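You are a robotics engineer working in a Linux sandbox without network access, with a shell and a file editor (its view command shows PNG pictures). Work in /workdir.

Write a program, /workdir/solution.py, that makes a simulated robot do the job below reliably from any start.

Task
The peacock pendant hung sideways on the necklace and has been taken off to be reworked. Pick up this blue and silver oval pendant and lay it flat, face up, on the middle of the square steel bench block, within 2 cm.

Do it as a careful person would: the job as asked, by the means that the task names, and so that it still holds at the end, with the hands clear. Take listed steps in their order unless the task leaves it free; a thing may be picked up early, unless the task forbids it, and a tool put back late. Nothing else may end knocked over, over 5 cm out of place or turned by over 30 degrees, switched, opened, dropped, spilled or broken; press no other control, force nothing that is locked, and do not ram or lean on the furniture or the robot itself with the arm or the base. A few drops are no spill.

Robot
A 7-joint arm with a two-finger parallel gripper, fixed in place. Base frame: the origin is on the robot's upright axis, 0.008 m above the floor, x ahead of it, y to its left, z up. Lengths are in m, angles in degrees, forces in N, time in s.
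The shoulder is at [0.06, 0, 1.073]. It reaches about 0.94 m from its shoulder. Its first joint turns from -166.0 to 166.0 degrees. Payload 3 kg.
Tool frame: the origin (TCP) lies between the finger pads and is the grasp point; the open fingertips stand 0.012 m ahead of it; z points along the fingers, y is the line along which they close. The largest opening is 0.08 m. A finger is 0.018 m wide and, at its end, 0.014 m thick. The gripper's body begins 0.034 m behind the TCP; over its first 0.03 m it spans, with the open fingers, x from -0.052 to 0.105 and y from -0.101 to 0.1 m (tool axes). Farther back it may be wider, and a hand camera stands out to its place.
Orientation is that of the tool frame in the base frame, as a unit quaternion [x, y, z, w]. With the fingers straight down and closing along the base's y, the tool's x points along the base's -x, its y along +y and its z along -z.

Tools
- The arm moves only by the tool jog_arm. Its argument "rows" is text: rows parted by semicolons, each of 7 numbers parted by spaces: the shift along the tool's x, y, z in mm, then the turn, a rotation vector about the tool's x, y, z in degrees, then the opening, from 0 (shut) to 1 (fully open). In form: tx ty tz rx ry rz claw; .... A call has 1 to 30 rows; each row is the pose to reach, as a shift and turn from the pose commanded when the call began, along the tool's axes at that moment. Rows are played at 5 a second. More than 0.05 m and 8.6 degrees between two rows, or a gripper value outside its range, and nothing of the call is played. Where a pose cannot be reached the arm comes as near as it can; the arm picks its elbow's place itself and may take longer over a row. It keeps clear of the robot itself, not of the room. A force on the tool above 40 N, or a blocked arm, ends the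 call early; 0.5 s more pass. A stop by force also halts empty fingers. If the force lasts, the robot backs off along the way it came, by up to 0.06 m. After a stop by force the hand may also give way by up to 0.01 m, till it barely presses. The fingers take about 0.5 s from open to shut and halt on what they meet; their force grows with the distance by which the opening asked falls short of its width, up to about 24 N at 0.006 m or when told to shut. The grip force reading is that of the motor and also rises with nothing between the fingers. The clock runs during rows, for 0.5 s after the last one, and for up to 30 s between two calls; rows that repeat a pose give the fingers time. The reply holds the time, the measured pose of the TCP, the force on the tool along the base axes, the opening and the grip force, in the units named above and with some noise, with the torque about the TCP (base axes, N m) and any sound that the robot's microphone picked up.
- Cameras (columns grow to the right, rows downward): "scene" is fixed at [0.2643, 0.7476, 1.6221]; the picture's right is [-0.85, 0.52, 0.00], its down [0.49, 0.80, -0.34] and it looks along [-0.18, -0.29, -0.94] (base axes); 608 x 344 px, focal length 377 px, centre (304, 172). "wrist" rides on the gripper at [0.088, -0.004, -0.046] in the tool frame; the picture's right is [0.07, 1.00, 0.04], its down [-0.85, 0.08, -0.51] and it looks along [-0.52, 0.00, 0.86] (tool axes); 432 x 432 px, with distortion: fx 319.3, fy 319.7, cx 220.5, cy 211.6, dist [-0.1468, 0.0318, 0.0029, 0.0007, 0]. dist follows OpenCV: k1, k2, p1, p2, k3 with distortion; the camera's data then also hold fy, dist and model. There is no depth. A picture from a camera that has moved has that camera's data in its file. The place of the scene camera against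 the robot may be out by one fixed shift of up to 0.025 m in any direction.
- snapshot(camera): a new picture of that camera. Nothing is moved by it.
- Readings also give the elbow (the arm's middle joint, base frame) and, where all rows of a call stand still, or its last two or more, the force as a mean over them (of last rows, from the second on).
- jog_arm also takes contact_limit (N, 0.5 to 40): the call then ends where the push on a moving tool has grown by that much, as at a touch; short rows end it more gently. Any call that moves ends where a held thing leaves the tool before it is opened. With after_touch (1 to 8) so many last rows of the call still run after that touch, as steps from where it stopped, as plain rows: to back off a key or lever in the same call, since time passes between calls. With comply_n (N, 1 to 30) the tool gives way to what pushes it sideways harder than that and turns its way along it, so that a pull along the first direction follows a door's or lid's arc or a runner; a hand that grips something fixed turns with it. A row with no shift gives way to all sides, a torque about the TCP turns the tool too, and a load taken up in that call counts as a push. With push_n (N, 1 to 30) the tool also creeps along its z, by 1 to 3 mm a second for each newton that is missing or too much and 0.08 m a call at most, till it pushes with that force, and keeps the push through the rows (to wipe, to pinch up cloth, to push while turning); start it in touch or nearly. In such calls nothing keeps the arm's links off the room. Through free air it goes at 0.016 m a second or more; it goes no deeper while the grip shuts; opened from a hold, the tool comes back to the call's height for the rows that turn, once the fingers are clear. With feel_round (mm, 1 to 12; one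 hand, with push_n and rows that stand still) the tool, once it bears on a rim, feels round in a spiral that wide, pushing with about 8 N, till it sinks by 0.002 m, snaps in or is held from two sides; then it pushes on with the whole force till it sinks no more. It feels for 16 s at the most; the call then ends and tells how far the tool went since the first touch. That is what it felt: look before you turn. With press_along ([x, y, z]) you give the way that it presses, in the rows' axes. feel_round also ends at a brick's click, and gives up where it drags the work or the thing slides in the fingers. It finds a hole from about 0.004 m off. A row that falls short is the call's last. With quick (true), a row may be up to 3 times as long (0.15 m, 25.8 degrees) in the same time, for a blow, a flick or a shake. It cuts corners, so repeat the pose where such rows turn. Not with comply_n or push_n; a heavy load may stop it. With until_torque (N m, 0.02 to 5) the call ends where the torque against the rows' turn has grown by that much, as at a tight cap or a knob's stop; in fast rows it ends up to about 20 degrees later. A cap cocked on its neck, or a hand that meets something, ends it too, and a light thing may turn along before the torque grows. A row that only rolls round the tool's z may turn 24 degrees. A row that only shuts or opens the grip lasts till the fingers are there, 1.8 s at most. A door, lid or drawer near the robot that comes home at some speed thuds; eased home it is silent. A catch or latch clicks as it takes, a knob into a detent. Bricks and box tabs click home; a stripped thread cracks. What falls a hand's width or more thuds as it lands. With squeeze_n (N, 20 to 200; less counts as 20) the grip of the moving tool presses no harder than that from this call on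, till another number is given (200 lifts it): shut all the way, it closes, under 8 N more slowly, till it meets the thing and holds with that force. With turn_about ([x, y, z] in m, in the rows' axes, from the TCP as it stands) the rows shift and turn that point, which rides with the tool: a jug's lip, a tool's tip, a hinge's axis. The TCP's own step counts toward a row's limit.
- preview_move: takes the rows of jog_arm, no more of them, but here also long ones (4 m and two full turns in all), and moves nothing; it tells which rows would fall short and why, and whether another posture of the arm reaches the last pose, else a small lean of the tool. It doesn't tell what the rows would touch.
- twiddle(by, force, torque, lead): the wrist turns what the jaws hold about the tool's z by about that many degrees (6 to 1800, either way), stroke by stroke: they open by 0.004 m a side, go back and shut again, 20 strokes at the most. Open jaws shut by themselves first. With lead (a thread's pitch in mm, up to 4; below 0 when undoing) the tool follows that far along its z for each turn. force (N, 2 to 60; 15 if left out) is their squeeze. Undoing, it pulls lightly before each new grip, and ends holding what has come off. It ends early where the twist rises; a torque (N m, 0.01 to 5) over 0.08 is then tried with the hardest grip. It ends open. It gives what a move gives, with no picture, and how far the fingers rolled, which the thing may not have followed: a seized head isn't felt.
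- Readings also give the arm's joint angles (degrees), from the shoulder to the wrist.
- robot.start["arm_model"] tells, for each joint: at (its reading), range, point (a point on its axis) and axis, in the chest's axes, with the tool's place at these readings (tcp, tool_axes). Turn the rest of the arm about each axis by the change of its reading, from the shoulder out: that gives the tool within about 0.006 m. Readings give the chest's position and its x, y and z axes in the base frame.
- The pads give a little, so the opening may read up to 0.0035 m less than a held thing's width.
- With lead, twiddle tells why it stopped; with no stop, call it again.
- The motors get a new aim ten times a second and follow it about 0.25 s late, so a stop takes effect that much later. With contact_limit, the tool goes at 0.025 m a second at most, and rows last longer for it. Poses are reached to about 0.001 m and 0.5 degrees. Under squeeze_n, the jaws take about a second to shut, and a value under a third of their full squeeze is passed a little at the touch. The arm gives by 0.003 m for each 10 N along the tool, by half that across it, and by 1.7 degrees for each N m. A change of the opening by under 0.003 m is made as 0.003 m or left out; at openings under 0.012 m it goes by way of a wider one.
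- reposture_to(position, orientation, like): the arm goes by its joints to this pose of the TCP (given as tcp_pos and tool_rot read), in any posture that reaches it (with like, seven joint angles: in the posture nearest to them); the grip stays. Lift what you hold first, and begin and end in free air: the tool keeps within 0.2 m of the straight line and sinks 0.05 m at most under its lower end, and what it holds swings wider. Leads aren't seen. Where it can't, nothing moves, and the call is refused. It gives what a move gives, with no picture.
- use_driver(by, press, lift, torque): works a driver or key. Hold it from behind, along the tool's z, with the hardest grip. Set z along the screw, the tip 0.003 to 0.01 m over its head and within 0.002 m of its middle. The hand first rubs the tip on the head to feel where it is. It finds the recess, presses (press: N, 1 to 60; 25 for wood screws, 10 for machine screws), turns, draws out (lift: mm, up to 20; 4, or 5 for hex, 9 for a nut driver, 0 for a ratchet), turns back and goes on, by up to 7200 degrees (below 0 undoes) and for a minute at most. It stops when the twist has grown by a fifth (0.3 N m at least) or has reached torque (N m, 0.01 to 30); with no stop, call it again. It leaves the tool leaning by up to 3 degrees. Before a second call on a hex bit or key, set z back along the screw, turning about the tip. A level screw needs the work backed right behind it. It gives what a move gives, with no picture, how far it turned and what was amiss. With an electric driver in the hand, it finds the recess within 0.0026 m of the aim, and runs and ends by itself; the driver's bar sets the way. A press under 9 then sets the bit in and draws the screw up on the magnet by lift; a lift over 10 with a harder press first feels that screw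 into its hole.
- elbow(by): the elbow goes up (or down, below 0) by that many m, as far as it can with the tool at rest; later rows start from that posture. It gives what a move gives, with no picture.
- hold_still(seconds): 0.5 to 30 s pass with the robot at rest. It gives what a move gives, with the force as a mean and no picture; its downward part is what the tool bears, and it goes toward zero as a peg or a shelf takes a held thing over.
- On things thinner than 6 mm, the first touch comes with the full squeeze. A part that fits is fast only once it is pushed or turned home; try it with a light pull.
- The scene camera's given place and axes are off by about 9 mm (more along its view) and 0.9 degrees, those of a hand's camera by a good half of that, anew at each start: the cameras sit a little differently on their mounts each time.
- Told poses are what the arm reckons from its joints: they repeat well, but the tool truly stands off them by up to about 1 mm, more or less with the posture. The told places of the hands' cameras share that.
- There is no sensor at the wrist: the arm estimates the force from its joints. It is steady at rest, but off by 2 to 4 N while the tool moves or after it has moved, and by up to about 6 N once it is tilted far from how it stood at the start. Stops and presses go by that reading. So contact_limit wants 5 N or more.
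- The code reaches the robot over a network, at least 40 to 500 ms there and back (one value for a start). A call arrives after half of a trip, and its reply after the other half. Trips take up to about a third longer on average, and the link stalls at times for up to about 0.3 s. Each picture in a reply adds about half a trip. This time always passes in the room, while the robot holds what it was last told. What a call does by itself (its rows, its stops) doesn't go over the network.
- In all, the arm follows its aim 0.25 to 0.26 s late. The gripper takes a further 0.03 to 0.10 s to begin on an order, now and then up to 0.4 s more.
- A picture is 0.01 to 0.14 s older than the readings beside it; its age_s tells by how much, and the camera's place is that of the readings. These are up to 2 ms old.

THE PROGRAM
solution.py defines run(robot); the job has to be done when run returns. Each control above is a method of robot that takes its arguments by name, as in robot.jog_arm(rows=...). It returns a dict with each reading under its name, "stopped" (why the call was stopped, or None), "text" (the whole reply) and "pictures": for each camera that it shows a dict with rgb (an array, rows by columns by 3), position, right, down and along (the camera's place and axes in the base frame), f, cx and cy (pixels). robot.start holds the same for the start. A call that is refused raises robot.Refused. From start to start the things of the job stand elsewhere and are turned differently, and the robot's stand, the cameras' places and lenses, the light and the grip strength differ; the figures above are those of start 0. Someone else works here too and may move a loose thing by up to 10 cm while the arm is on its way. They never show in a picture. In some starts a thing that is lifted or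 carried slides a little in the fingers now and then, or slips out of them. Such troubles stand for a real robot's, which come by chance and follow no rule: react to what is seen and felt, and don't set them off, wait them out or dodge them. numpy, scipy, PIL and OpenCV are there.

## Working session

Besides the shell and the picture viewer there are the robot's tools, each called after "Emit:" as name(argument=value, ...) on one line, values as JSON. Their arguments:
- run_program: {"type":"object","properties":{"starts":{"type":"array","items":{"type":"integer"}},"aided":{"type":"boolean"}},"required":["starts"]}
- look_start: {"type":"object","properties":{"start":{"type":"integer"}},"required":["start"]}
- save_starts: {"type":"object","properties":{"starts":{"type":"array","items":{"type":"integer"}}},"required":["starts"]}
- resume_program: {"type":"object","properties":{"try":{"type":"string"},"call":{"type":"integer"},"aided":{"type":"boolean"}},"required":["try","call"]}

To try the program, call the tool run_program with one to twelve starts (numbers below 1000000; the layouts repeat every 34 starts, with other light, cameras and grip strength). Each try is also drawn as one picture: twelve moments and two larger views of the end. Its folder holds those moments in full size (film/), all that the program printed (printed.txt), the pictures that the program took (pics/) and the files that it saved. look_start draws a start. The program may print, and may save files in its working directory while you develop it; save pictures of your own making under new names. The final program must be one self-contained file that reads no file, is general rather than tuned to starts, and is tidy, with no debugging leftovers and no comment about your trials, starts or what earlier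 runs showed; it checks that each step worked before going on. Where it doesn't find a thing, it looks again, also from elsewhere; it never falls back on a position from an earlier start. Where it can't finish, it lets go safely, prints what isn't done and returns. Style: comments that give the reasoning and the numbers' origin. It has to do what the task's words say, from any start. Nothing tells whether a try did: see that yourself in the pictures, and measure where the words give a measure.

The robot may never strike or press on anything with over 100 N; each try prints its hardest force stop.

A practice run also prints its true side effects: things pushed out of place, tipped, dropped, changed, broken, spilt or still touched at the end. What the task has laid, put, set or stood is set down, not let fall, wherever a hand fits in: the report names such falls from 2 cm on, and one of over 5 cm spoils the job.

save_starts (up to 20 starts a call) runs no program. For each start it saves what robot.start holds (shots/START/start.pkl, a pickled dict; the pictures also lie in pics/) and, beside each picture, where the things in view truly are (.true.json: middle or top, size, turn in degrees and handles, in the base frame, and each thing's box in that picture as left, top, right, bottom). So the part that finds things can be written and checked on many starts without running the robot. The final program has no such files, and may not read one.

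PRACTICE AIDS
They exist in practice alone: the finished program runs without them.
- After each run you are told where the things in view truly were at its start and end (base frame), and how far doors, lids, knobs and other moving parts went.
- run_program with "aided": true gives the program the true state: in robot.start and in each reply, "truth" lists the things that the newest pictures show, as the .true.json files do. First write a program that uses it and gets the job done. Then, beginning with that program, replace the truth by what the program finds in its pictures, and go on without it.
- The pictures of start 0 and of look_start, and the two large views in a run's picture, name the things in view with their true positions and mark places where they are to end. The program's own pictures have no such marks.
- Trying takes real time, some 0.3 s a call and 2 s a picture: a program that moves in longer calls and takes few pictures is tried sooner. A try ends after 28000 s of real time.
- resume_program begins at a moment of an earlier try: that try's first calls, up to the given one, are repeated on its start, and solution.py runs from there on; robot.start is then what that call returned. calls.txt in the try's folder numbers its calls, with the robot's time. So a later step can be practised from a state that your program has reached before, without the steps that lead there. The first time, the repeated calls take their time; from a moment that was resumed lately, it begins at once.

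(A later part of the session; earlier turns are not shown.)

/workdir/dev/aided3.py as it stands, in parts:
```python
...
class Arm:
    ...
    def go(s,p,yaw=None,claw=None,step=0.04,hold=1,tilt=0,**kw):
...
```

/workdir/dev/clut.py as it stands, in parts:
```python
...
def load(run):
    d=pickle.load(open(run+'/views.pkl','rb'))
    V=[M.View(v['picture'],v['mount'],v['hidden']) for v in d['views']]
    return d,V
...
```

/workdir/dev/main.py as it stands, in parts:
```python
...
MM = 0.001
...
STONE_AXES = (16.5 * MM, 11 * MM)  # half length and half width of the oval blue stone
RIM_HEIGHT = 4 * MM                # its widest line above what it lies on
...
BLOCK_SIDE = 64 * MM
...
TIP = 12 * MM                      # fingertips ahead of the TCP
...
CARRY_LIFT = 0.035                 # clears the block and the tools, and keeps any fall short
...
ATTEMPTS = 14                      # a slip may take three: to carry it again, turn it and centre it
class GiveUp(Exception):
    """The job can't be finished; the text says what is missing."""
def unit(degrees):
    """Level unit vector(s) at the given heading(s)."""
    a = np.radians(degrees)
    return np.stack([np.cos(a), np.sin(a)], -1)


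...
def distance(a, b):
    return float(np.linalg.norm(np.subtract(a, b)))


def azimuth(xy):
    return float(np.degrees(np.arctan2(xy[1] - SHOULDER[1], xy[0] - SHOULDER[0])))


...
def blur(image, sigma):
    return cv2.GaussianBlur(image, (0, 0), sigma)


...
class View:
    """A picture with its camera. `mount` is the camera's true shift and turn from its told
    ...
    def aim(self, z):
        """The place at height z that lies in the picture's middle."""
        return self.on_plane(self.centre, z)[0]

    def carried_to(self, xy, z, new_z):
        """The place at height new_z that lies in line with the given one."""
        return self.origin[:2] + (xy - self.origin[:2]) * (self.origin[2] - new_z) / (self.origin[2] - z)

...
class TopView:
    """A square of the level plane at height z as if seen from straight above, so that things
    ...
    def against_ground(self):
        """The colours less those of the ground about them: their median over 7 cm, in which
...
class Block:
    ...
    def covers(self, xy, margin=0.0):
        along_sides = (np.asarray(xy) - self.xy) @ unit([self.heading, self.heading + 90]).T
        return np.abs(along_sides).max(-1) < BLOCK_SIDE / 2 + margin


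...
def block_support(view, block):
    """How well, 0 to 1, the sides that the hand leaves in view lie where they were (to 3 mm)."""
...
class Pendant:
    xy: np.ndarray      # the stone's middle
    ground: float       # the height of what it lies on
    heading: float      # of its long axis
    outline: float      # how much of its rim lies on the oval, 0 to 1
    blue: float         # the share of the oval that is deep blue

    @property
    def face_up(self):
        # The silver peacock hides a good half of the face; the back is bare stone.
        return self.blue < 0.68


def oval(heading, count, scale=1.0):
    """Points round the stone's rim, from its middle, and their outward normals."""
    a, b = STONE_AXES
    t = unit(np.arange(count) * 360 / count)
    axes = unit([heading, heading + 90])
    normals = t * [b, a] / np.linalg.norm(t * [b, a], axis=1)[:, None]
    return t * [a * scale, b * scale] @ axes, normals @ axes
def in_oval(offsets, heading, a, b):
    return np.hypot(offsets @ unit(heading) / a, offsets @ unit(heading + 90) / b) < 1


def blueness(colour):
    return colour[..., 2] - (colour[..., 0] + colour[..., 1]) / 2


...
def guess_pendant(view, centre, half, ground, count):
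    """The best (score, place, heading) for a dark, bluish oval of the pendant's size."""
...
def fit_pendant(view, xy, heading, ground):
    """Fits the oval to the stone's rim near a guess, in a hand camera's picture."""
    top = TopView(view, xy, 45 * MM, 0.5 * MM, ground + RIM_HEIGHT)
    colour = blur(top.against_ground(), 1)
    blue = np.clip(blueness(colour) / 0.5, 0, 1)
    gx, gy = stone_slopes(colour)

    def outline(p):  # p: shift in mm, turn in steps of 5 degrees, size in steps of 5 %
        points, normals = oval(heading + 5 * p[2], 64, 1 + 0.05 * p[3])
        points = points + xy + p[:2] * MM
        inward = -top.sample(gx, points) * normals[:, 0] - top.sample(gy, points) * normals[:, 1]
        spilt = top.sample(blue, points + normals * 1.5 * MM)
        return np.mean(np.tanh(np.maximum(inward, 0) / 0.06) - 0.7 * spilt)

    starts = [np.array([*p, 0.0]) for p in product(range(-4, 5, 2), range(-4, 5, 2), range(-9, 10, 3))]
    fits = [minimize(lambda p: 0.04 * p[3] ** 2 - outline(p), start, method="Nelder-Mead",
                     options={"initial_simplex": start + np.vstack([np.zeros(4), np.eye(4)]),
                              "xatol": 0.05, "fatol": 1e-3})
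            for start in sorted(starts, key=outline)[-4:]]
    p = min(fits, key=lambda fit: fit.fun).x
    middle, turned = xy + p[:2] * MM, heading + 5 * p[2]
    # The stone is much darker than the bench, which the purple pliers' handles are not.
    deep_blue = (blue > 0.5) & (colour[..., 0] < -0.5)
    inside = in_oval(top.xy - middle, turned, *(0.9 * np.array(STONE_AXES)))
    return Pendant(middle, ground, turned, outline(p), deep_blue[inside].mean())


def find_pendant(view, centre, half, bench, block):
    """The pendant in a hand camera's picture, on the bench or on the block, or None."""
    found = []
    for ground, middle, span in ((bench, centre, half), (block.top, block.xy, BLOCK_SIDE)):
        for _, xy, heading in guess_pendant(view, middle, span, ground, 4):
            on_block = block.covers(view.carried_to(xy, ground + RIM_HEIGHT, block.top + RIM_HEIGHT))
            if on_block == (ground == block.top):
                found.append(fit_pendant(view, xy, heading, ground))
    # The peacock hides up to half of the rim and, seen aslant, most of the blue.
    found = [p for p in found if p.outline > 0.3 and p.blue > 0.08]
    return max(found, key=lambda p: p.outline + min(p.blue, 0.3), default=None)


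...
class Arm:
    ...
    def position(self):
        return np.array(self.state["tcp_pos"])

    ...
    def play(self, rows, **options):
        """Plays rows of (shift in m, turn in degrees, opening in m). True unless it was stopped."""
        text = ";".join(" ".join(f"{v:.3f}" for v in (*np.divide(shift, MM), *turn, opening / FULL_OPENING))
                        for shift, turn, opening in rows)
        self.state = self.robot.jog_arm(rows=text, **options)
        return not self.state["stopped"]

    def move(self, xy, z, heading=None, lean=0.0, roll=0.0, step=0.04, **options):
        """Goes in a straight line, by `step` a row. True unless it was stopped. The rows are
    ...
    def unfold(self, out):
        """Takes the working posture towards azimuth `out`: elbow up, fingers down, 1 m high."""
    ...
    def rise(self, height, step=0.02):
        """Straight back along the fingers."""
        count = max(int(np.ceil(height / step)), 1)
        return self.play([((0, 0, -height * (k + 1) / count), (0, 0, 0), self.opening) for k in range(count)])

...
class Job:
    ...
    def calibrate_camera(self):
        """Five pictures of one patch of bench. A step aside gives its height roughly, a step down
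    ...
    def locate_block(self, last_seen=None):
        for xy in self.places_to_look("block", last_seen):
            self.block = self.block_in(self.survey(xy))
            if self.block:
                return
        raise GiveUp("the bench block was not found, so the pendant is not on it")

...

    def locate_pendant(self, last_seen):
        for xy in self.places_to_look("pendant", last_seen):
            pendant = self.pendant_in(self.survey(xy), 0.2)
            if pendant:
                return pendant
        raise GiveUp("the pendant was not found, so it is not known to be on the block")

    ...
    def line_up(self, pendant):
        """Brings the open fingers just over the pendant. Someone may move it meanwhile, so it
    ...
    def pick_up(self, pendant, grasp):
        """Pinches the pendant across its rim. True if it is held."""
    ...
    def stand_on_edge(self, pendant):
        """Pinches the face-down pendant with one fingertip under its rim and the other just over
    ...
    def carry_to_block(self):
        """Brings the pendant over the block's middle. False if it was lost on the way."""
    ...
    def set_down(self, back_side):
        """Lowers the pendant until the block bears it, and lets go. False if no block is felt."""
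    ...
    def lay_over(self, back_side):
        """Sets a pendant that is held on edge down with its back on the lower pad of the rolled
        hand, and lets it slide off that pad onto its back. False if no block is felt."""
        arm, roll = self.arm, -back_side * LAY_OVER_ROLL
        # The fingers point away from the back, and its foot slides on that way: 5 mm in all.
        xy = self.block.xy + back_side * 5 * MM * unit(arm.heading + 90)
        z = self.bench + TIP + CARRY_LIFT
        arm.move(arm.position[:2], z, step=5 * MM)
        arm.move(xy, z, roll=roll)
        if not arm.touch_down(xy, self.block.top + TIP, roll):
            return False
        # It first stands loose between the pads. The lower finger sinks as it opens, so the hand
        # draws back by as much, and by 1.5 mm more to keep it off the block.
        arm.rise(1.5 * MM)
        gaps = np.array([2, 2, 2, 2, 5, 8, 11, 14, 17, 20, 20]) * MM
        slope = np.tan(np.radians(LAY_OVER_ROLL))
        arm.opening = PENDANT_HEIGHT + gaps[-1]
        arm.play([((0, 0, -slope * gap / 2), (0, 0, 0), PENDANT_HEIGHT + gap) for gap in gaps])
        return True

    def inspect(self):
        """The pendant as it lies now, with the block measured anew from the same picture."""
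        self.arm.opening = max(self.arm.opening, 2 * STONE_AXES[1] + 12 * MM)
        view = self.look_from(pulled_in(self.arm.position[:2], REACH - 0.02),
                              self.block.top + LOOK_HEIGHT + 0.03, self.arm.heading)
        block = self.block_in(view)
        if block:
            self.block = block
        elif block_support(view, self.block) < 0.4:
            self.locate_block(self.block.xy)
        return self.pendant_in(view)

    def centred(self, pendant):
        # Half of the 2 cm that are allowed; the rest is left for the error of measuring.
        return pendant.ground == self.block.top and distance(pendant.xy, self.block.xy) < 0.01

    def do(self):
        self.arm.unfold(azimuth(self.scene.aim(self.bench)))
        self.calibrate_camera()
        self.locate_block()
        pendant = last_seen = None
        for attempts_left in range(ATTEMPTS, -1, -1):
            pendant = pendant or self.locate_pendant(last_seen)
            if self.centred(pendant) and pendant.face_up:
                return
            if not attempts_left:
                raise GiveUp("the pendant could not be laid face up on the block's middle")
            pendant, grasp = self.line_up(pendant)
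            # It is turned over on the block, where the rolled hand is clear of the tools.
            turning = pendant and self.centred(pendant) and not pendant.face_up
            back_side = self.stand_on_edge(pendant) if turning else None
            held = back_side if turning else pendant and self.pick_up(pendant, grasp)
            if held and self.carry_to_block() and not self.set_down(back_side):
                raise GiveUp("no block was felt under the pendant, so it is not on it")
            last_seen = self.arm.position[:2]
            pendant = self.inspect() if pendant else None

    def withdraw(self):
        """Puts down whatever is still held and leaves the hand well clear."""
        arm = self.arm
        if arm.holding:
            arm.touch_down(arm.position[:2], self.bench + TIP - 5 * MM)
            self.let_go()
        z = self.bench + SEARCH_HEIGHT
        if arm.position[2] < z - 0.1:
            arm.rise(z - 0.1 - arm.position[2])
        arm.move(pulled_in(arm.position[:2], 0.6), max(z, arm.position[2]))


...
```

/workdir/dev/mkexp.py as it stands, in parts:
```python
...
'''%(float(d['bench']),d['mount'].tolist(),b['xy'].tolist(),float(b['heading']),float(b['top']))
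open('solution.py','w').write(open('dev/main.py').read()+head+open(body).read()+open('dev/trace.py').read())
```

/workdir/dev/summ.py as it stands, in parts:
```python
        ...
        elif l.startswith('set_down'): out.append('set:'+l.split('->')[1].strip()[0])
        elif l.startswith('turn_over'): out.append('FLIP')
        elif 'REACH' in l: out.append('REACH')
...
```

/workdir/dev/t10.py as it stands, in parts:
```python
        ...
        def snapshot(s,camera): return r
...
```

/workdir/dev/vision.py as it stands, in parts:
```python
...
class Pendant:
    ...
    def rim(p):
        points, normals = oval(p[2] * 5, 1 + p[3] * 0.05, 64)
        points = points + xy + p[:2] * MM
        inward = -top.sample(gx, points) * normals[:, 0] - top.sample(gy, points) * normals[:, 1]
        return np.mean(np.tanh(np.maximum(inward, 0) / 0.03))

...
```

View /tmp/c.png

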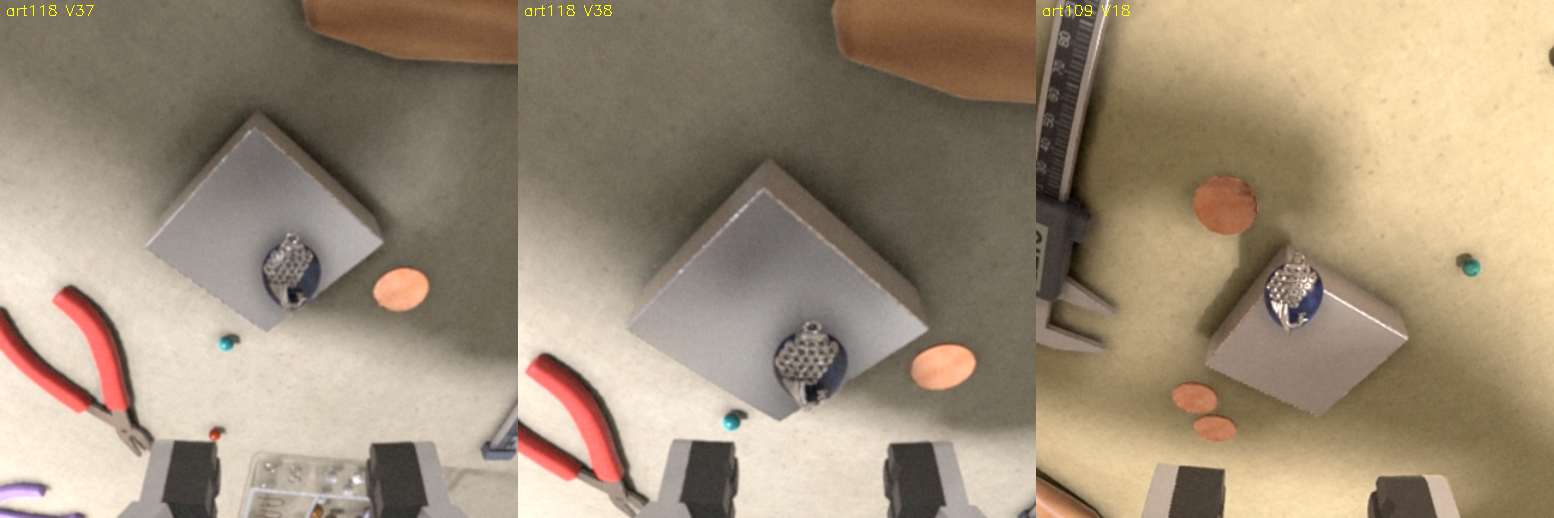

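```bash
cd /workdir && ls runs/*/views.pkl | wc -l && cat > dev/t13.py <<'E'
# features of all pendant candidates in the stored views
import sys,pickle,numpy as np,cv2,re,glob,os
sys.path.insert(0,'/workdir/dev')
from main import *
from multiprocessing import Pool
cv2.setNumThreads(1)
def one(r):
    d=pickle.load(open(r+'/views.pkl','rb')); L=open(r+'/log.txt').read(); out=[]
    if not d['block']: return out
    ms=list(re.finditer(r'pendant_in \(,V(\d+).*?-> (None|Pendant\(\[(.*?)\],(.*?),(.*?),(.*?),(.*?)[,)])',L))
    if len(ms)>14: ms=ms[:7]+ms[-7:]
    for m in ms:
        v=d['views'][int(m.group(1))]; V=View(v['picture'],d['mount'],v['hidden']); bench=d['bench']; block=Block(**d['block'])
        b=re.findall(r'Block\(\[(.*?)\],(.*?),(.*?)\)',L[:m.start()])
        if b: block=Block(np.array(b[-1][0].split(),float),float(b[-1][1]),block.top)
        for ground, middle, span in ((bench, V.aim(bench), 0.15), (block.top, block.xy, BLOCK_SIDE)):
            for sc, xy, heading in guess_pendant(V, middle, span, ground, 4):
                if block.covers(V.carried_to(xy,ground+RIM_HEIGHT,block.top+RIM_HEIGHT),2*MM)!=(ground>bench): continue
                p=fit_pendant(V,xy,heading,ground)
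                true=m.group(3) and distance(np.array(m.group(3).split(),float),p.xy)<0.006
                lab=('down' if float(m.group(7))>0.65 else 'up') if true else 'neg'
                top=TopView(V,p.xy,45*MM,0.5*MM,ground+RIM_HEIGHT)
                out.append(dict(run=r[5:],n=int(m.group(1)),lab=lab,p=p,h=v['state']['tcp_pos'][2]-ground,blk=ground>bench,col=np.float16(top.against_ground()[40:-40,40:-40]),raw=np.float16(top.colour[40:-40,40:-40])))
    return out
if __name__=='__main__':
    rs=[os.path.dirname(f) for f in sorted(glob.glob('runs/*/views.pkl'))]
    with Pool(2) as P: res=sum(P.map(one,rs,1),[])
    pickle.dump(res,open('/tmp/cands.pkl','wb'))
    for lab in ('up','down','neg'):
        c=[x for x in res if x['lab']==lab]; print(lab,len(c),'outline',np.percentile([x['p'].outline for x in c],[0,5,50,95,99,100]).round(2),'blue',np.percentile([x['p'].blue for x in c],[0,5,50,95,100]).round(2))
    for x in sorted([x for x in res if x['lab']=='neg'],key=lambda x:-x['p'].outline)[:14]: print(x['run'],x['n'],'%.2f o%.2f b%.2f'%(x['h'],x['p'].outline,x['p'].blue),x['blk'])
E
time python dev/t13.py
```

```text
39
up 152 outline [0.33 0.44 0.6  0.67 0.69 0.7 ] blue [0.1  0.2  0.32 0.52 0.61]
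down 67 outline [0.37 0.42 0.71 0.76 0.78 0.78] blue [0.68 0.85 0.99 1.   1.  ]
neg 864 outline [-0.15 -0.    0.08  0.2   0.25  0.61] blue [0.   0.   0.   0.25 0.85]
027_start118 34 0.04 o0.61 b0.05 True
027_start118 36 0.04 o0.60 b0.06 True
027_start118 32 0.04 o0.60 b0.05 True
027_start118 38 0.05 o0.58 b0.03 True
007_start110 8 0.04 o0.28 b0.42 False
006_start4 10 0.14 o0.26 b0.04 False
007_start104 7 0.09 o0.26 b0.85 False
018_start118 8 0.12 o0.26 b0.19 True
011_start117 16 0.11 o0.26 b0.68 False
006_start22 10 0.14 o0.25 b0.04 False
011_start107 18 0.14 o0.25 b0.62 False
011_start117 15 0.14 o0.24 b0.63 False
017_start118 1 0.11 o0.24 b0.00 False
019_start118 8 0.14 o0.24 b0.23 False
real	0m28.683s
user	0m53.468s
sys	0m0.913s
```

```bash
cd /workdir && cat > dev/t14.py <<'E'
import sys,pickle,numpy as np,cv2
sys.path.insert(0,'/workdir/dev')
from main import *
res=pickle.load(open('/tmp/cands.pkl','rb'))
t=(np.arange(101)-50)*0.5*MM; off=np.stack(np.meshgrid(t,t),-1)
for x in res:
    if x['lab']=='neg' and x['p'].outline>0.5: x['lab']='up'
res=[x for x in res if x['lab']!='neg']
for x in res:
    col=np.float32(x['col']); ins=in_oval(off,x['p'].heading,*(0.9*np.array(STONE_AXES))); inn=in_oval(off,x['p'].heading,*(0.7*np.array(STONE_AXES)))
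    c=blur(col,1); b=blueness(c)
    x['old']=((b>0.25)&(c[...,0]<-0.5))[ins].mean()
    x['rel']=((b>0.35*np.percentile(b[ins],90))&(c[...,0]<-0.5))[ins].mean()
    x['rel5']=((b>0.5*np.percentile(b[ins],90)))[ins].mean()
    g=np.exp(col).mean(2); hp=np.abs(blur(g,0.7)-blur(g,3))
    x['texlin']=np.median(hp[inn])
    g=col.mean(2); hp=np.abs(blur(g,1)-blur(g,3))
    x['texlog']=np.median(hp[inn])
for f in ('old','rel','rel5','texlin','texlog'):
    for lo,hi in ((0,0.07),(0.07,0.16),(0.16,1)):
        print(f,lo,*[(lab,len(v),np.percentile(v,[0,10,50,90,100]).round(3).tolist()) for lab in ('up','down') for v in [[x[f] for x in res if x['lab']==lab and lo<x['h']<=hi]] if v])
E
python dev/t14.py
```

```text
old 0 ('up', 40, [0.041, 0.126, 0.257, 0.545, 0.607]) ('down', 15, [0.665, 0.898, 0.986, 0.998, 0.999])
old 0.07 ('up', 94, [0.093, 0.209, 0.305, 0.503, 0.546]) ('down', 52, [0.813, 0.891, 0.986, 0.998, 1.0])
old 0.16 ('up', 22, [0.286, 0.338, 0.401, 0.465, 0.504])
rel 0 ('up', 40, [0.232, 0.241, 0.297, 0.533, 0.604]) ('down', 15, [0.639, 0.855, 0.946, 0.967, 0.973])
rel 0.07 ('up', 94, [0.237, 0.266, 0.322, 0.505, 0.54]) ('down', 52, [0.811, 0.883, 0.972, 0.984, 0.998])
rel 0.16 ('up', 22, [0.312, 0.333, 0.406, 0.472, 0.484])
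rel5 0 ('up', 40, [0.205, 0.211, 0.281, 0.442, 0.552]) ('down', 15, [0.561, 0.748, 0.849, 0.874, 0.878])
rel5 0.07 ('up', 94, [0.199, 0.225, 0.278, 0.456, 0.5]) ('down', 52, [0.768, 0.846, 0.914, 0.938, 0.966])
rel5 0.16 ('up', 22, [0.245, 0.284, 0.348, 0.421, 0.452])
texlin 0 ('up', 40, [0.059, 0.076, 0.1, 0.133, 0.151]) ('down', 15, [0.012, 0.013, 0.015, 0.017, 0.024])
texlin 0.07 ('up', 94, [0.045, 0.055, 0.078, 0.113, 0.139]) ('down', 52, [0.01, 0.011, 0.015, 0.022, 0.028])
texlin 0.16 ('up', 22, [0.032, 0.038, 0.053, 0.067, 0.087])
texlog 0 ('up', 40, [0.076, 0.086, 0.103, 0.162, 0.179]) ('down', 15, [0.034, 0.036, 0.038, 0.048, 0.05])
texlog 0.07 ('up', 94, [0.057, 0.068, 0.091, 0.131, 0.169]) ('down', 52, [0.02, 0.024, 0.036, 0.042, 0.047])
texlog 0.16 ('up', 22, [0.053, 0.061, 0.083, 0.107, 0.111])
```

```bash
cd /workdir && python - <<'E'
s=open('dev/main.py').read()
s=s.replace('''    blue: float         # the share of the oval that is deep blue

    @property
    def face_up(self):
        # The silver peacock hides a good half of the face; the back is bare stone.
        return self.blue < 0.68
''','''    blue: float         # the share of the oval that is deep blue
    bare: float         # the share that has the stone's own tint, however dull the light makes it

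    @property
    def plausible(self):
        # The peacock hides up to half of the rim. Other things fit the oval by under 0.3,
        # and between that and 0.4 the colour decides.
        return self.outline + min(self.blue, 0.1) > 0.4

    @property
    def face_up(self):
        # The silver peacock hides a good half of the face; the back is bare stone.
        return self.bare < 0.66
''')
s=s.replace('''    return Pendant(middle, ground, turned, outline(p), deep_blue[inside].mean())
''','''    tint = blueness(colour)[inside]
    return Pendant(middle, ground, turned, outline(p), deep_blue[inside].mean(),
                   np.mean(tint > 0.4 * np.percentile(tint, 90)))
''')
s=s.replace('''            on_block = block.covers(view.carried_to(xy, ground + RIM_HEIGHT, block.top + RIM_HEIGHT))
            if on_block == (ground == block.top):
                found.append(fit_pendant(view, xy, heading, ground))
    # The peacock hides up to half of the rim and, seen aslant, most of the blue.
    found = [p for p in found if p.outline > 0.3 and p.blue > 0.08]
    return max(found, key=lambda p: p.outline + min(p.blue, 0.3), default=None)
''','''            # Within 5 mm of the block's edge both heights are tried, and the oval's size decides.
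            in_line = view.carried_to(xy, ground + RIM_HEIGHT, block.top + RIM_HEIGHT)
            if block.covers(in_line, 5 * MM) if ground == block.top else not block.covers(in_line, -5 * MM):
                found.append(fit_pendant(view, xy, heading, ground))
    return max((p for p in found if p.plausible), key=lambda p: p.outline + min(p.blue, 0.3), default=None)
''')
a=s.index('    def do(self):'); b=s.index('    def withdraw(self):')
s=s[:a]+'''    def handle(self, pendant):
        """One go at the pendant, from lining up to letting go. It ends where a step fails."""
        pendant, grasp = self.line_up(pendant)
        if pendant is None:
            return
        # It is turned over on the block only, where the rolled hand is clear of the tools.
        turning = self.centred(pendant) and not pendant.face_up
        back_side = self.stand_on_edge(pendant) if turning else None
        held = back_side is not None if turning else self.pick_up(pendant, grasp)
        if held and self.carry_to_block() and not self.set_down(back_side):
            raise GiveUp("no block was felt under the pendant, so it is not on it")

    def bring_to_block(self, pendant):
        for _ in range(ATTEMPTS):
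            self.handle(pendant)
            last_seen = self.arm.position[:2]
            pendant = self.inspect() or self.locate_pendant(last_seen)
            if self.centred(pendant) and pendant.face_up:
                return
        raise GiveUp("the pendant could not be laid face up on the block's middle")

    def do(self):
        self.arm.unfold(azimuth(self.scene.aim(self.bench)))
        self.calibrate_camera()
        self.locate_block()
        self.bring_to_block(self.locate_pendant())

'''+s[b:]
s=s.replace('def locate_pendant(self, last_seen):','def locate_pendant(self, last_seen=None):')
s=s.replace('''        elif block_support(view, self.block) < 0.4:
''','''        elif self.block.covers(self.arm.position[:2]) and block_support(view, self.block) < 0.4:
''')
s=s.replace('''        # The fingers point away from the back, and its foot slides on that way: 5 mm in all.
        xy = self.block.xy + back_side * 5 * MM * unit(arm.heading + 90)
        z = self.bench + TIP + CARRY_LIFT
''','''        xy, z = self.block.xy, self.bench + TIP + CARRY_LIFT
''')
open('dev/main.py','w').write(s)
t=open('dev/summ.py').read()
t=t.replace("elif l.startswith('turn_over'): out.append('FLIP')","elif l.startswith('stand_on'): out.append('EDGE:'+l.split('->')[1].strip())\n        elif l.startswith('lay_over'): out.append('LAY')\n        elif l.startswith('DROP'): out.append('\\n  '+l)")
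open('dev/summ.py','w').write(t)
E
cat > dev/drop.py <<'E'
# recovery practice: after the job, let the pendant fall near the block and recover it again
def run(robot):
    job=Job(robot); arm=job.arm
    rng=np.random.default_rng(int(abs(robot.start['tcp_pos'][0])*1e5)+SEED)
    def truth():
        for cam in ('wrist','scene'):
            T=robot.snapshot(camera=cam).get('truth') or []
            T=T if isinstance(T,list) else sum((v if isinstance(v,list) else [v] for v in T.values()),[])
            for t in T:
                if 'pendant' in str(t.get('name')) and 'middle' in t:
                    m=np.array(t['middle']); return 'true',np.round((m[:2]-job.block.xy)@unit([job.block.heading,job.block.heading+90]).T/MM).tolist(),'z%.1f'%((m[2]-job.bench)/MM)
    try:
        job.do()
        for k in range(N):
            p,g=job.line_up(job.inspect())
            if not (p and job.pick_up(p,g) and job.carry_to_block()):
                print('slipped by itself'); 
            else:
                a=rng.uniform(0,360); r=rng.uniform(*RANGE)*MM/np.abs(unit(a)).max()
                z=job.bench+TIP+CARRY_LIFT
                arm.move(job.block.xy+r*unit(job.block.heading+a),z+0.005,lean=rng.choice([0,25]),roll=rng.choice([-12,0,12]))
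                arm.opening=0.034; arm.play([((0,0,0),(0,0,0),0.034)]*2); arm.rise(0.02)
            print('DROP',k,file=_LOG); t0=arm.state['time']
            last=arm.position[:2]; p=job.inspect(); print(k,truth(),'seen',p and ('up' if p.face_up else 'DOWN'),end=' ')
            job.bring_to_block(p or job.locate_pendant(last))
            print('->',truth(),'%.0fs'%(arm.state['time']-t0))
    except GiveUp as e: print('GIVEUP',e)
    job.withdraw()
E
(cat dev/main.py; echo 'SEED=0; N=5; RANGE=(26,48)'; cat dev/drop.py dev/trace.py) > solution.py; grep -n truth dev/aided3.py | head -3
```

```text
11:        for t in r.get('truth',[]): s.T[t['name']]=t
```

Emit:
run_program(starts=[26,27,28], aided=true)

```text
start 26: the program ran to its end; ended at 541 s after 377 calls; force stops 0; side effects: none; picture: runs/028_start26/film.png
truly, at the start (base frame, m): peacock pendant middle [0.339, 0.35, 0.776], turned -98.0 degrees; bench block face top [0.331, 0.719, 0.789], turned -57.0 degrees; turquoise bead middle [0.39, 0.578, 0.774], turned 13.0 degrees; flat-nose pliers middle [0.524, 0.558, 0.774], turned 45.0 degrees; flat-nose pliers handle middle [0.494, 0.577, 0.774], turned to -0.0 degrees (shut 17.0, open 0.0); copper disc middle [0.24, 0.703, 0.771], turned 9.0 degrees; steel bench block middle [0.331, 0.719, 0.779], turned -51.0 degrees
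truly, at the end (base frame, m): peacock pendant middle [0.378, 0.789, 0.776], turned -140.0 degrees; bench block face top [0.331, 0.718, 0.789], turned -57.0 degrees; turquoise bead middle [0.39, 0.578, 0.774], turned 13.0 degrees; copper disc middle [0.24, 0.703, 0.771], turned 9.0 degrees; steel bench block middle [0.331, 0.718, 0.779], turned -51.0 degrees; carnelian bead middle [0.423, 0.694, 0.774], turned -7.0 degrees; flat-nose pliers handle middle [0.494, 0.577, 0.774], turned to -0.0 degrees (shut 17.0, open 0.0); copper disc middle [0.319, 0.77, 0.771], turned -39.0 degrees; flat-nose pliers middle [0.524, 0.558, 0.774], turned 45.0 degrees; copper disc middle [0.252, 0.797, 0.771], turned -4.0 degrees; caliper slide middle [0.342, 0.822, 0.776], slid to 0.022 (shut 0.0, open 0.1); digital caliper middle [0.367, 0.803, 0.774], turned -13.0 degrees; chasing hammer middle [0.233, 0.89, 0.782], turned 43.0 degrees
truly, parts that move: flat-nose pliers handle turns from 17 (shut) to 0 (open) degrees: -0 at the start, -0 to -0 on the way, -0 at the end; caliper slide slides from 0 (shut) to 100 (open) mm: 22 at the start, 22 to 22 on the way, 22 at the end; chain-nose pliers handle turns from 17 (shut) to 0 (open) degrees: -0 at the start, -0 to -0 on the way, -0 at the end; large jump ring end turns from 0 (shut) to 35 (open) degrees: -0 at the start, -0 to -0 on the way, 0 at the end; white task lamp switch turns from 0 (shut) to 60 (open) degrees: 60 at the start, 60 to 60 on the way, 60 at the end; large jump ring end turns from 0 (shut) to 35 (open) degrees: 0 at the start, 0 to 0 on the way, 0 at the end; large jump ring end turns from 0 (shut) to 35 (open) degrees: -0 at the start, -0 to -0 on the way, -0 at the end; large jump ring end turns from 0 (shut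) to 35 (open) degrees: -0 at the start, -0 to -0 on the way, -0 at the end
0 None seen up GIVEUP the pendant could not be laid face up on the block's middle

start 27: the program ran to its end; ended at 406 s after 301 calls; force stops 0; side effects: none; picture: runs/028_start27/film.png
truly, at the start (base frame, m): peacock pendant middle [0.119, 0.574, 0.756], turned 42.0 degrees; bench block face top [0.377, 0.704, 0.769], turned -37.0 degrees
truly, at the end (base frame, m): peacock pendant middle [0.345, 0.752, 0.756], turned 40.0 degrees; bench block face top [0.378, 0.705, 0.769], turned -37.0 degrees; copper disc middle [0.302, 0.684, 0.751], turned -55.0 degrees; steel bench block middle [0.378, 0.705, 0.76], turned -31.0 degrees; flat-nose pliers handle middle [0.488, 0.555, 0.755], turned to -0.0 degrees (shut 17.0, open 0.0); flat-nose pliers middle [0.506, 0.527, 0.754], turned 19.0 degrees; copper disc middle [0.307, 0.784, 0.751], turned -4.0 degrees; copper disc middle [0.434, 0.77, 0.751], turned 0.0 degrees; caliper slide middle [0.426, 0.863, 0.757], slid to 0.022 (shut 0.0, open 0.1); chasing hammer middle [0.296, 0.832, 0.763], turned 74.0 degrees; digital caliper middle [0.456, 0.855, 0.755], turned 9.0 degrees
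truly, parts that move: flat-nose pliers handle turns from 17 (shut) to 0 (open) degrees: -0 at the start, -0 to -0 on the way, -0 at the end; caliper slide slides from 0 (shut) to 100 (open) mm: 22 at the start, 22 to 22 on the way, 22 at the end; white task lamp switch turns from 0 (shut) to 60 (open) degrees: 60 at the start, 60 to 60 on the way, 60 at the end
0 None seen up -> None 24s
1 None seen up GIVEUP the pendant could not be laid face up on the block's middle

start 28: the program ran to its end; ended at 437 s after 330 calls; force stops 4, the hardest at 40 N; side effects: none; picture: runs/028_start28/film.png
truly, at the start (base frame, m): peacock pendant middle [0.18, 0.641, 0.767], turned 111.0 degrees; bench block face top [0.33, 0.668, 0.78], turned -40.0 degrees; steel bench block middle [0.33, 0.668, 0.77], turned -34.0 degrees; copper disc middle [0.28, 0.722, 0.762], turned -23.0 degrees; copper disc middle [0.256, 0.782, 0.762], turned -7.0 degrees; copper disc middle [0.341, 0.729, 0.762], turned -86.0 degrees; flat-nose pliers handle middle [0.473, 0.521, 0.766], turned to -0.0 degrees (shut 17.0, open 0.0)
truly, at the end (base frame, m): peacock pendant middle [0.343, 0.69, 0.786], turned 101.0 degrees; bench block face top [0.33, 0.669, 0.78], turned -40.0 degrees; steel bench block middle [0.33, 0.669, 0.77], turned -34.0 degrees; turquoise bead middle [0.386, 0.633, 0.765], turned 28.0 degrees; copper disc middle [0.28, 0.722, 0.762], turned -23.0 degrees; copper disc middle [0.341, 0.729, 0.762], turned -86.0 degrees; flat-nose pliers handle middle [0.473, 0.521, 0.766], turned to -0.0 degrees (shut 17.0, open 0.0); flat-nose pliers middle [0.51, 0.528, 0.766], turned 87.0 degrees; copper disc middle [0.256, 0.782, 0.762], turned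 -7.0 degrees; chasing hammer middle [0.223, 0.87, 0.773], turned 41.0 degrees; chain-nose pliers handle middle [0.595, 0.352, 0.765], turned to -0.0 degrees (shut 17.0, open 0.0); chain-nose pliers middle [0.598, 0.316, 0.765], turned -9.0 degrees
truly, parts that move: flat-nose pliers handle turns from 17 (shut) to 0 (open) degrees: -0 at the start, -0 to -0 on the way, -0 at the end; chain-nose pliers handle turns from 17 (shut) to 0 (open) degrees: -0 at the start, -0 to -0 on the way, -0 at the end; caliper slide slides from 0 (shut) to 100 (open) mm: 22 at the start, 22 to 22 on the way, 22 at the end; large jump ring end turns from 0 (shut) to 35 (open) degrees: 0 at the start, 0 to 0 on the way, 0 at the end
0 None seen up GIVEUP the pendant could not be laid face up on the block's middle
```

```bash
cd /workdir && python dev/summ.py 028 | cut -c1-900
```

```text
26 V6:0.338,0.351,h-6,o0.71,b0.51 V7:0.391,0.328,h171,o0.75,b0.58 V8:0.396,0.326,h170,o0.60,b0.50 G(0,0,0.007) V9:0.397,0.325,h172,o0.60,b0.51 pick:True w0.0209 carry:T w0.0209 set:T V11:0.331,0.719,h168,o0.58,b0.38 V12:0.331,0.719,h-8,o0.57,b0.37 V13:0.332,0.719,h-10,o0.59,b0.32 G(0,0,0.007) V14:0.331,0.719,h-8,o0.63,b0.35 pick:True w0.0205 carry:T w0.0205 
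  DROP 0 V16:0.377,0.790,h130,o0.55,b0.48 V17:0.376,0.791,h106,o0.48,b0.32 G(-20,-0.004,0.003) REACH V18:0.376,0.791,h104,o0.57,b0.44 REACH pick:False w0.0302 V19:0.375,0.792,h102,o0.51,b0.42 V20:0.376,0.791,h108,o0.51,b0.32 G(60,0,0.007) REACH V21:0.379,0.788,h133,o0.60,b0.23 V22:0.376,0.791,h108,o0.48,b0.33 G(-20,-0.004,0.003) REACH V23:0.376,0.791,h103,o0.58,b0.44 REACH pick:False w0.0302 V24:0.376,0.791,h104,o0.50,b0.42 V25:0.376,0.791,h103,o0.48,b0.36 G(60,0,0.007) REACH V26:0.379,0.788,h133,o0.57,b0.25 V27:0.376,0.791,h108,o0.49,b0.32 G(-70,0,0.007) REACH V28:NONE V29:0.377,0.788,h135,o0.49,b0.39 G(40,0.002,0.007) REACH V30:0.379,0.788,h133,o0.51,b0.21 REACH pick:False w0.0436 V31:0.378,0.789,h131,o0.63,b0.29 V32:0.376,0.791,h108,o0.48,b0.33 G(-70,0.002,0.007) REACH V33:0.374,0.812,h115,o0.30,b0.10 V34:0.376,0.791,h105,o0.53,b0.36 V35:0.375,0.790,h114,o0.52,b0.43 G(30,0.004,0.007) 
27 V6:0.119,0.573,h131,o0.71,b0.45 V7:0.120,0.573,h132,o0.67,b0.53 G(0,0,0.007) V8:0.119,0.574,h133,o0.61,b0.51 pick:True w0.0207 carry:T w0.0207 set:T V10:0.379,0.705,h131,o0.58,b0.48 V11:0.379,0.704,h132,o0.56,b0.47 V12:0.379,0.704,h131,o0.60,b0.49 G(0,0,0.007) V13:0.379,0.704,h132,o0.65,b0.53 pick:True w0.0204 carry:T w0.0204 REACH 
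  DROP 0 V15:0.386,0.710,h138,o0.59,b0.45 V16:0.387,0.710,h131,o0.61,b0.50 G(0,0,0.007) V17:0.386,0.709,h134,o0.66,b0.53 pick:True w0.0204 carry:T w0.0204 set:T V19:0.379,0.704,h135,o0.59,b0.45 V20:0.378,0.704,h138,o0.61,b0.43 V21:0.380,0.703,h131,o0.60,b0.52 G(0,0,0.007) V22:0.380,0.703,h134,o0.64,b0.54 pick:True w0.0204 carry:T w0.0204 
  DROP 1 V24:0.346,0.751,h127,o0.69,b0.49 V25:0.346,0.751,h127,o0.58,b0.47 G(20,0,0.007) V26:0.339,0.753,h194,o0.40,b0.26 V27:0.346,0.752,h128,o0.57,b0.42 G(0,0,0.007) V28:0.345,0.751,h134,o0.41,b0.39 REACH REACH pick:False w0.0354 V29:0.346,0.751,h127,o0.75,b0.50 V30:0.346,0.751,h125,o0.56,b0.48 G(30,0.004,0.007) V31:0.340,0.753,h9,o0.40,b0.31 V32:0.346,0.752,h131,o0.55,b0.38 G(30,0.004,0.007) V33:0.342,0.749,h46,o0.37,b0.37 V34:0.346,0.752,h126,o0.63,b0.44 G(30,0.002,0.007) V35:0.342,0.750,h48,o0.39,b0.35 V36:0.346,0.752,h126,o0.62,b0.44 G(30,0.002,0.007) V37:0.340,0.753,h189,o0.38,b0.30 V38:0.345,0.752,h130,o0.58,b0.40 G(30,0.004,0.007) V39:0.342,0.749,h47,o0.38,b0.38 V40:0.346,0.752,h125,o0.61,b0.45 G(30,0.002,0.007) V41:0.339,0.755,h172,o0.37,b0.28 V42:0.346,0.752,h126,o0.69,b0.47 V43:0.346,0.751,h126,o0.58,b0.49 G(30,0.004,0.007) V44:0.340,0.754,h178,o0.38,b0.30 V45:0.345,0.753,h13
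28 V6:0.180,0.641,h21,o0.66,b0.33 V7:0.180,0.641,h21,o0.73,b0.31 G(0,0,0.007) V8:0.180,0.641,h19,o0.67,b0.21 pick:True w0.0207 carry:T w0.0207 set:T V10:0.332,0.668,h21,o0.73,b0.29 V11:0.332,0.669,h22,o0.74,b0.30 V12:0.332,0.669,h21,o0.73,b0.29 G(0,0,0.007) V13:0.332,0.668,h20,o0.66,b0.21 pick:True w0.0207 carry:T w0.0207 
  DROP 0 V15:0.343,0.694,h19,o0.74,b0.33 V16:0.344,0.694,h20,o0.74,b0.30 G(0,0,0.007) V17:0.343,0.694,h20,o0.64,b0.24 pick:False w0.0367 V18:0.343,0.694,h19,o0.73,b0.33 V19:0.343,0.694,h19,o0.73,b0.29 G(-30,0,0.007) V20:0.362,0.694,h10,o0.54,b0.36 V21:0.344,0.694,h19,o0.70,b0.33 G(-30,0,0.007) V22:0.362,0.694,h10,o0.57,b0.32 V23:0.343,0.694,h19,o0.70,b0.31 G(-30,0,0.007) V24:0.343,0.694,h19,o0.58,b0.28 pick:False w0.0406 V25:0.344,0.693,h12,o0.67,b0.26 V26:0.344,0.693,h15,o0.71,b0.29 G(-30,0,0.007) V27:0.345,0.694,h16,o0.58,b0.44 pick:False w0.0406 V28:0.344,0.693,h13,o0.56,b0.39 V29:0.344,0.693,h12,o0.58,b0.48 G(-20,0,0.007) V30:0.344,0.693,h8,o0.58,b0.50 pick:False w0.0386 V31:0.344,0.693,h12,o0.58,b0.43 V32:0.344,0.693,h12,o0.61,b0.48 G(40,0,0.007) V33:0.334,0.682,h185,o0.57,b0.80 V34:0.344,0.693,h13,o0.57,b0.46 G(40,0,0.007) V35:0.334,0.681,h5,o0.57,b0.80 V36:0.344,0.693,h11,o0.57,b0
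```

```bash
cd /workdir && grep -A6 'pendant_in (,V17)' runs/028_start28/log.txt | cut -c1-150;  grep -A5 'pendant_in (,V24)' runs/028_start28/log.txt | cut -c1-150; grep -A4 'pendant_in (,V28)' runs/028_start27/log.txt | cut -c1-150; grep -B2 -A3 'pendant_in (,V18)' runs/028_start26/log.txt | cut -c1-150; python dev/pv.py 028_start28:17,20,33 028_start27:25,26 028_start26:16 | grep -v ' o0\.[012]\| o-'
```

```text
pendant_in (,V17) -> Pendant([0.3433 0.6936],0.7805,19.65,0.6435,0.242,0.2907) 
centred  -> False 
play (17) -> False t74.9 [0.3434, 0.6942, 0.7927] h20 w0.0367 F[-0.8, 1.9, 2.8] stopped in row 16: the force on the tool changed by as much  
play (8) -> False t75.6 [0.3434, 0.6943, 0.7928] h19 w0.0367 F[-0.1, 1.6, 2.8] stopped in row 1: the force on the tool passed its limit at  
play (2) -> True t76.6 [0.3434, 0.6943, 0.7928] h19 w0.0367 F[0.2, 1.8, 1.7]  
pick_up  -> False 
play (3) -> True t77.8 [0.3431, 0.6941, 0.8506] h19 w0.0367 F[-0.4, 1.5, 0.1]  
pendant_in (,V24) -> Pendant([0.3434 0.6941],0.7805,19.12,0.5826,0.2762,0.3286) 
centred  -> False 
play (17) -> False t99.8 [0.3433, 0.694, 0.793] h-11 w0.0410 F[0.4, 1.7, 1.3] stopped in row 16: the force on the tool changed by as much  
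play (8) -> True t102.8 [0.3436, 0.6937, 0.7926] h-11 w0.0222 F[-1.1, 0.2, 2.9]  
play (5) -> True t104.7 [0.3436, 0.6935, 0.7926] h-11 w0.0406 F[-0.5, 1.4, 1.5]  
pick_up  -> False 
pendant_in (,V28) -> Pendant([0.3455 0.7514],0.7507,133.5,0.409,0.3907,0.3826) 
centred  -> False 
play (17) -> True t135.1 [0.3453, 0.7493, 0.779] h128 w0.0354 F[-0.3, 0.7, 1.5]  REACH
play (2) -> True t136.1 [0.345, 0.749, 0.7716] h128 w0.0354 F[-0.1, 0.7, 0.4]  REACH
pick_up  -> False 
play (6) -> True t84.2 [0.3595, 0.7495, 0.8418] h87 w0.0302 F[-1.8, 0.6, 1.6]  REACH
look  -> V18 
pendant_in (,V18) -> Pendant([0.3755 0.7911],0.7707,103.6,0.5746,0.4447,0.4399) 
centred  -> False 
play (17) -> True t85.7 [0.36, 0.7495, 0.8405] h87 w0.0302 F[-1.2, 0.5, 1.4]  REACH
pick_up  -> False 
028 17 ben g0.51 [0.36  0.703] h18 o0.40 b0.33 edge 31
028 17 blk g0.66 [0.343 0.694] h20 o0.64 b0.24 edge 30
028 20 ben g0.47 [0.362 0.694] h10 o0.54 b0.36 edge 31
028 20 blk g0.49 [0.343 0.694] h21 o0.55 b0.26 edge 29
028 33 ben g0.53 [0.334 0.682] h185 o0.57 b0.80 edge 29
028 25 ben g0.46 [0.346 0.751] h127 o0.58 b0.47 edge 39
028 25 blk g0.40 [0.346 0.739] h167 o0.39 b0.31 edge 44
028 26 ben g0.43 [0.339 0.753] h194 o0.40 b0.26 edge 38
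028 16 ben g0.45 [0.377 0.79 ] h129 o0.55 b0.48 edge 68
028 16 blk g0.29 [0.366 0.784] h-33 o0.47 b0.39 edge 69
```

View /tmp/c.png

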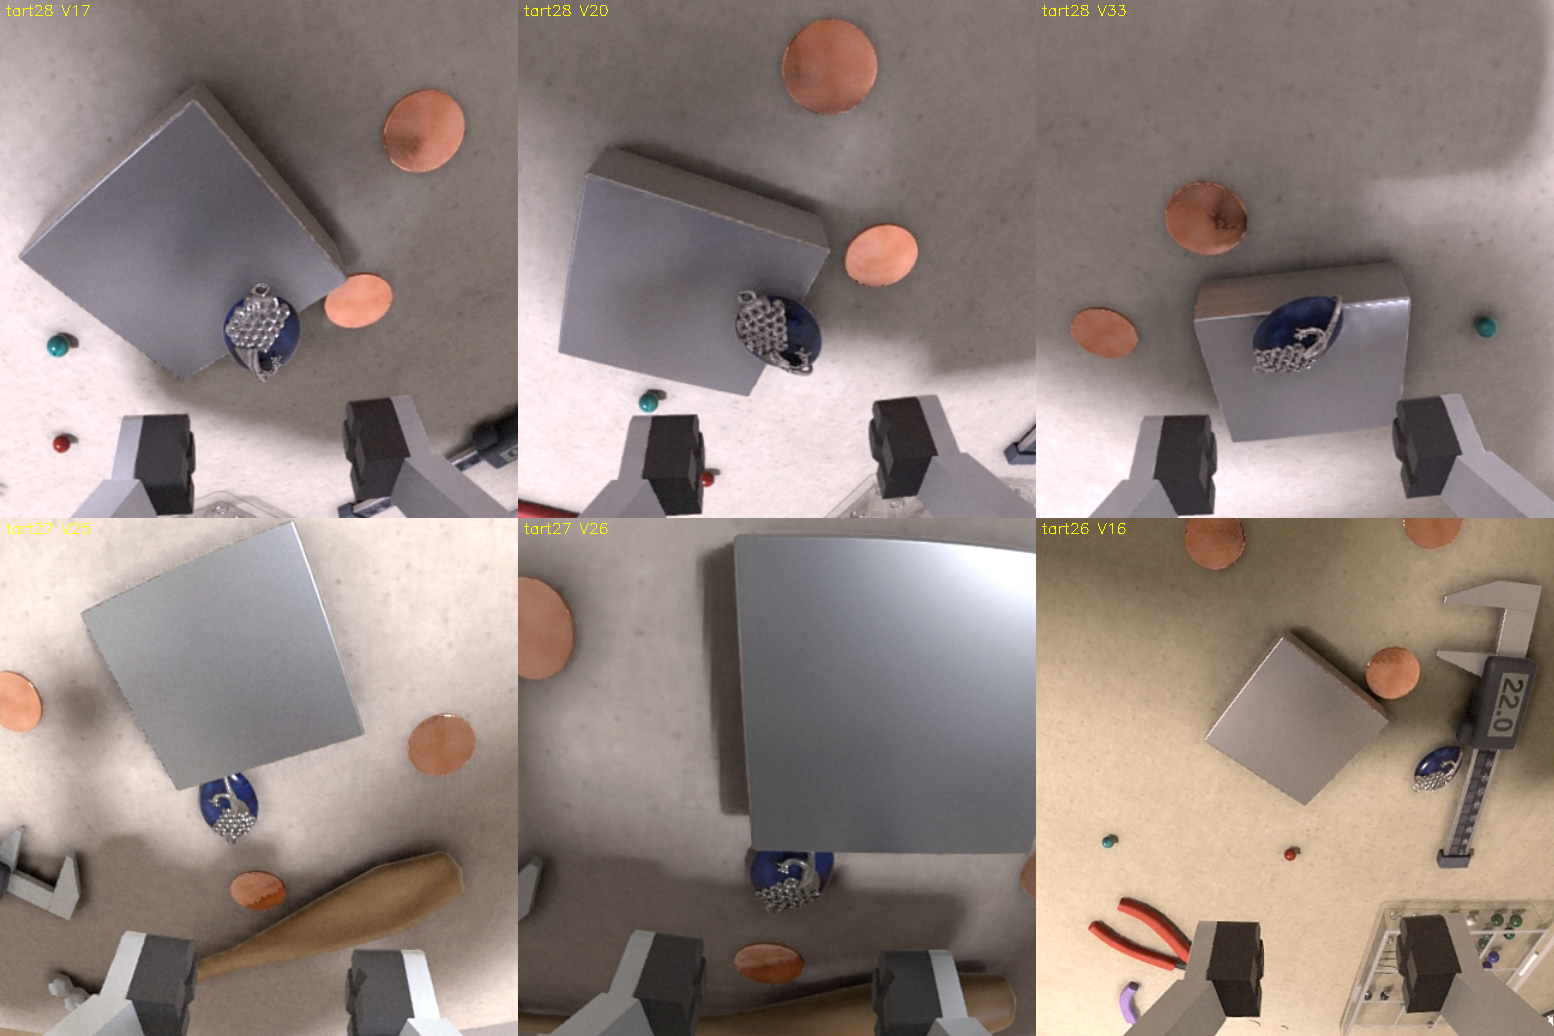

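```bash
cd /workdir && python - <<'E'
import json,glob,numpy as np,re
P=[];B=[]
for d in glob.glob('shots/*'):
    T={}
    for f in glob.glob(d+'/**/*.true.json',recursive=True):
        j=json.load(open(f)); j=j if isinstance(j,list) else j.get('things',j)
        for t in j: T[t['name']]=t
    if 'peacock pendant' in T: m=T['peacock pendant']['middle']; P.append((round(np.hypot(m[0]-.06,m[1]),3),round(m[2],3)))
    if 'bench block face' in T: m=T['bench block face']['top']; B.append((round(np.hypot(m[0]-.06,m[1]),3),round(m[2],3)))
print(len(P),np.array(sorted(P)[-6:]).tolist(),np.array(sorted(P)[:3]).tolist()); print(len(B),np.array(sorted(B)[-8:]).tolist())
for f in sorted(glob.glob('runs/0[01][0-9]*/log.txt')+glob.glob('runs/028*/log.txt')):
    L=open(f).read(); 
    if 'calibrate' not in L: continue
    L0=L.split('pick_up')[0]
    p=np.array([m.split() for m in re.findall(r'-> Pendant\(\[(.*?)\]',L0)],float); b=np.array([m.split() for m in re.findall(r'-> Block\(\[(.*?)\]',L)],float)
    if len(p) and (np.ptp(p,axis=0).max()>0.01 or np.ptp(b,axis=0).max()>0.006): print(f[5:18],'pendant',np.ptp(p,axis=0).round(3),'r',np.hypot(p[[0,-1],0]-.06,p[[0,-1],1]).round(2),'block',np.ptp(b,axis=0).round(3))
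E
awk '/^(play|look|take_post)/{n++} /passed its limit/{print n, $0}' runs/028_start28/log.txt | cut -c1-120; grep -n -B1 -A1 ' 75.6 s' runs/028_start28/calls.txt
cat > solution.py <<'E'
def run(robot):
    print(robot.start['text'][:420])
    r=robot.jog_arm(rows="0 0 0 0 0 0 0.393;0 0 0 0 0 0 0.33;0 0 0 0 0 0 0.26;0 0 0 0 0 0 0.2;0 0 0 0 0 0 0")
    print(r['text'][:420])
E
```

```text
54 play (8) -> False t75.6 [0.3434, 0.6943, 0.7928] h19 w0.0367 F[-0.1, 1.6, 2.8] stopped in row 1: the force on the too
100 play (8) -> False t139.6 [0.3441, 0.6928, 0.7927] h172 w0.0226 F[-0.1, 0.2, 2.5] stopped in row 3: the force on the 
301 play (9) -> False t396.1 [0.3445, 0.6898, 0.7944] h76 w0.0402 F[0.3, -0.1, -0.5] stopped in row 2: the force on the 
323 play (9) -> False t431.2 [0.344, 0.6912, 0.7926] h141 w0.0456 F[-0.5, 0.8, 2.4] stopped in row 1: the force on the t
55-55 74.9 s jog_arm
56:56 75.6 s jog_arm
57-57 76.6 s jog_armTraceback (most recent call last):
  File "<stdin>", line 8, in <module>
KeyError: 'middle'
```

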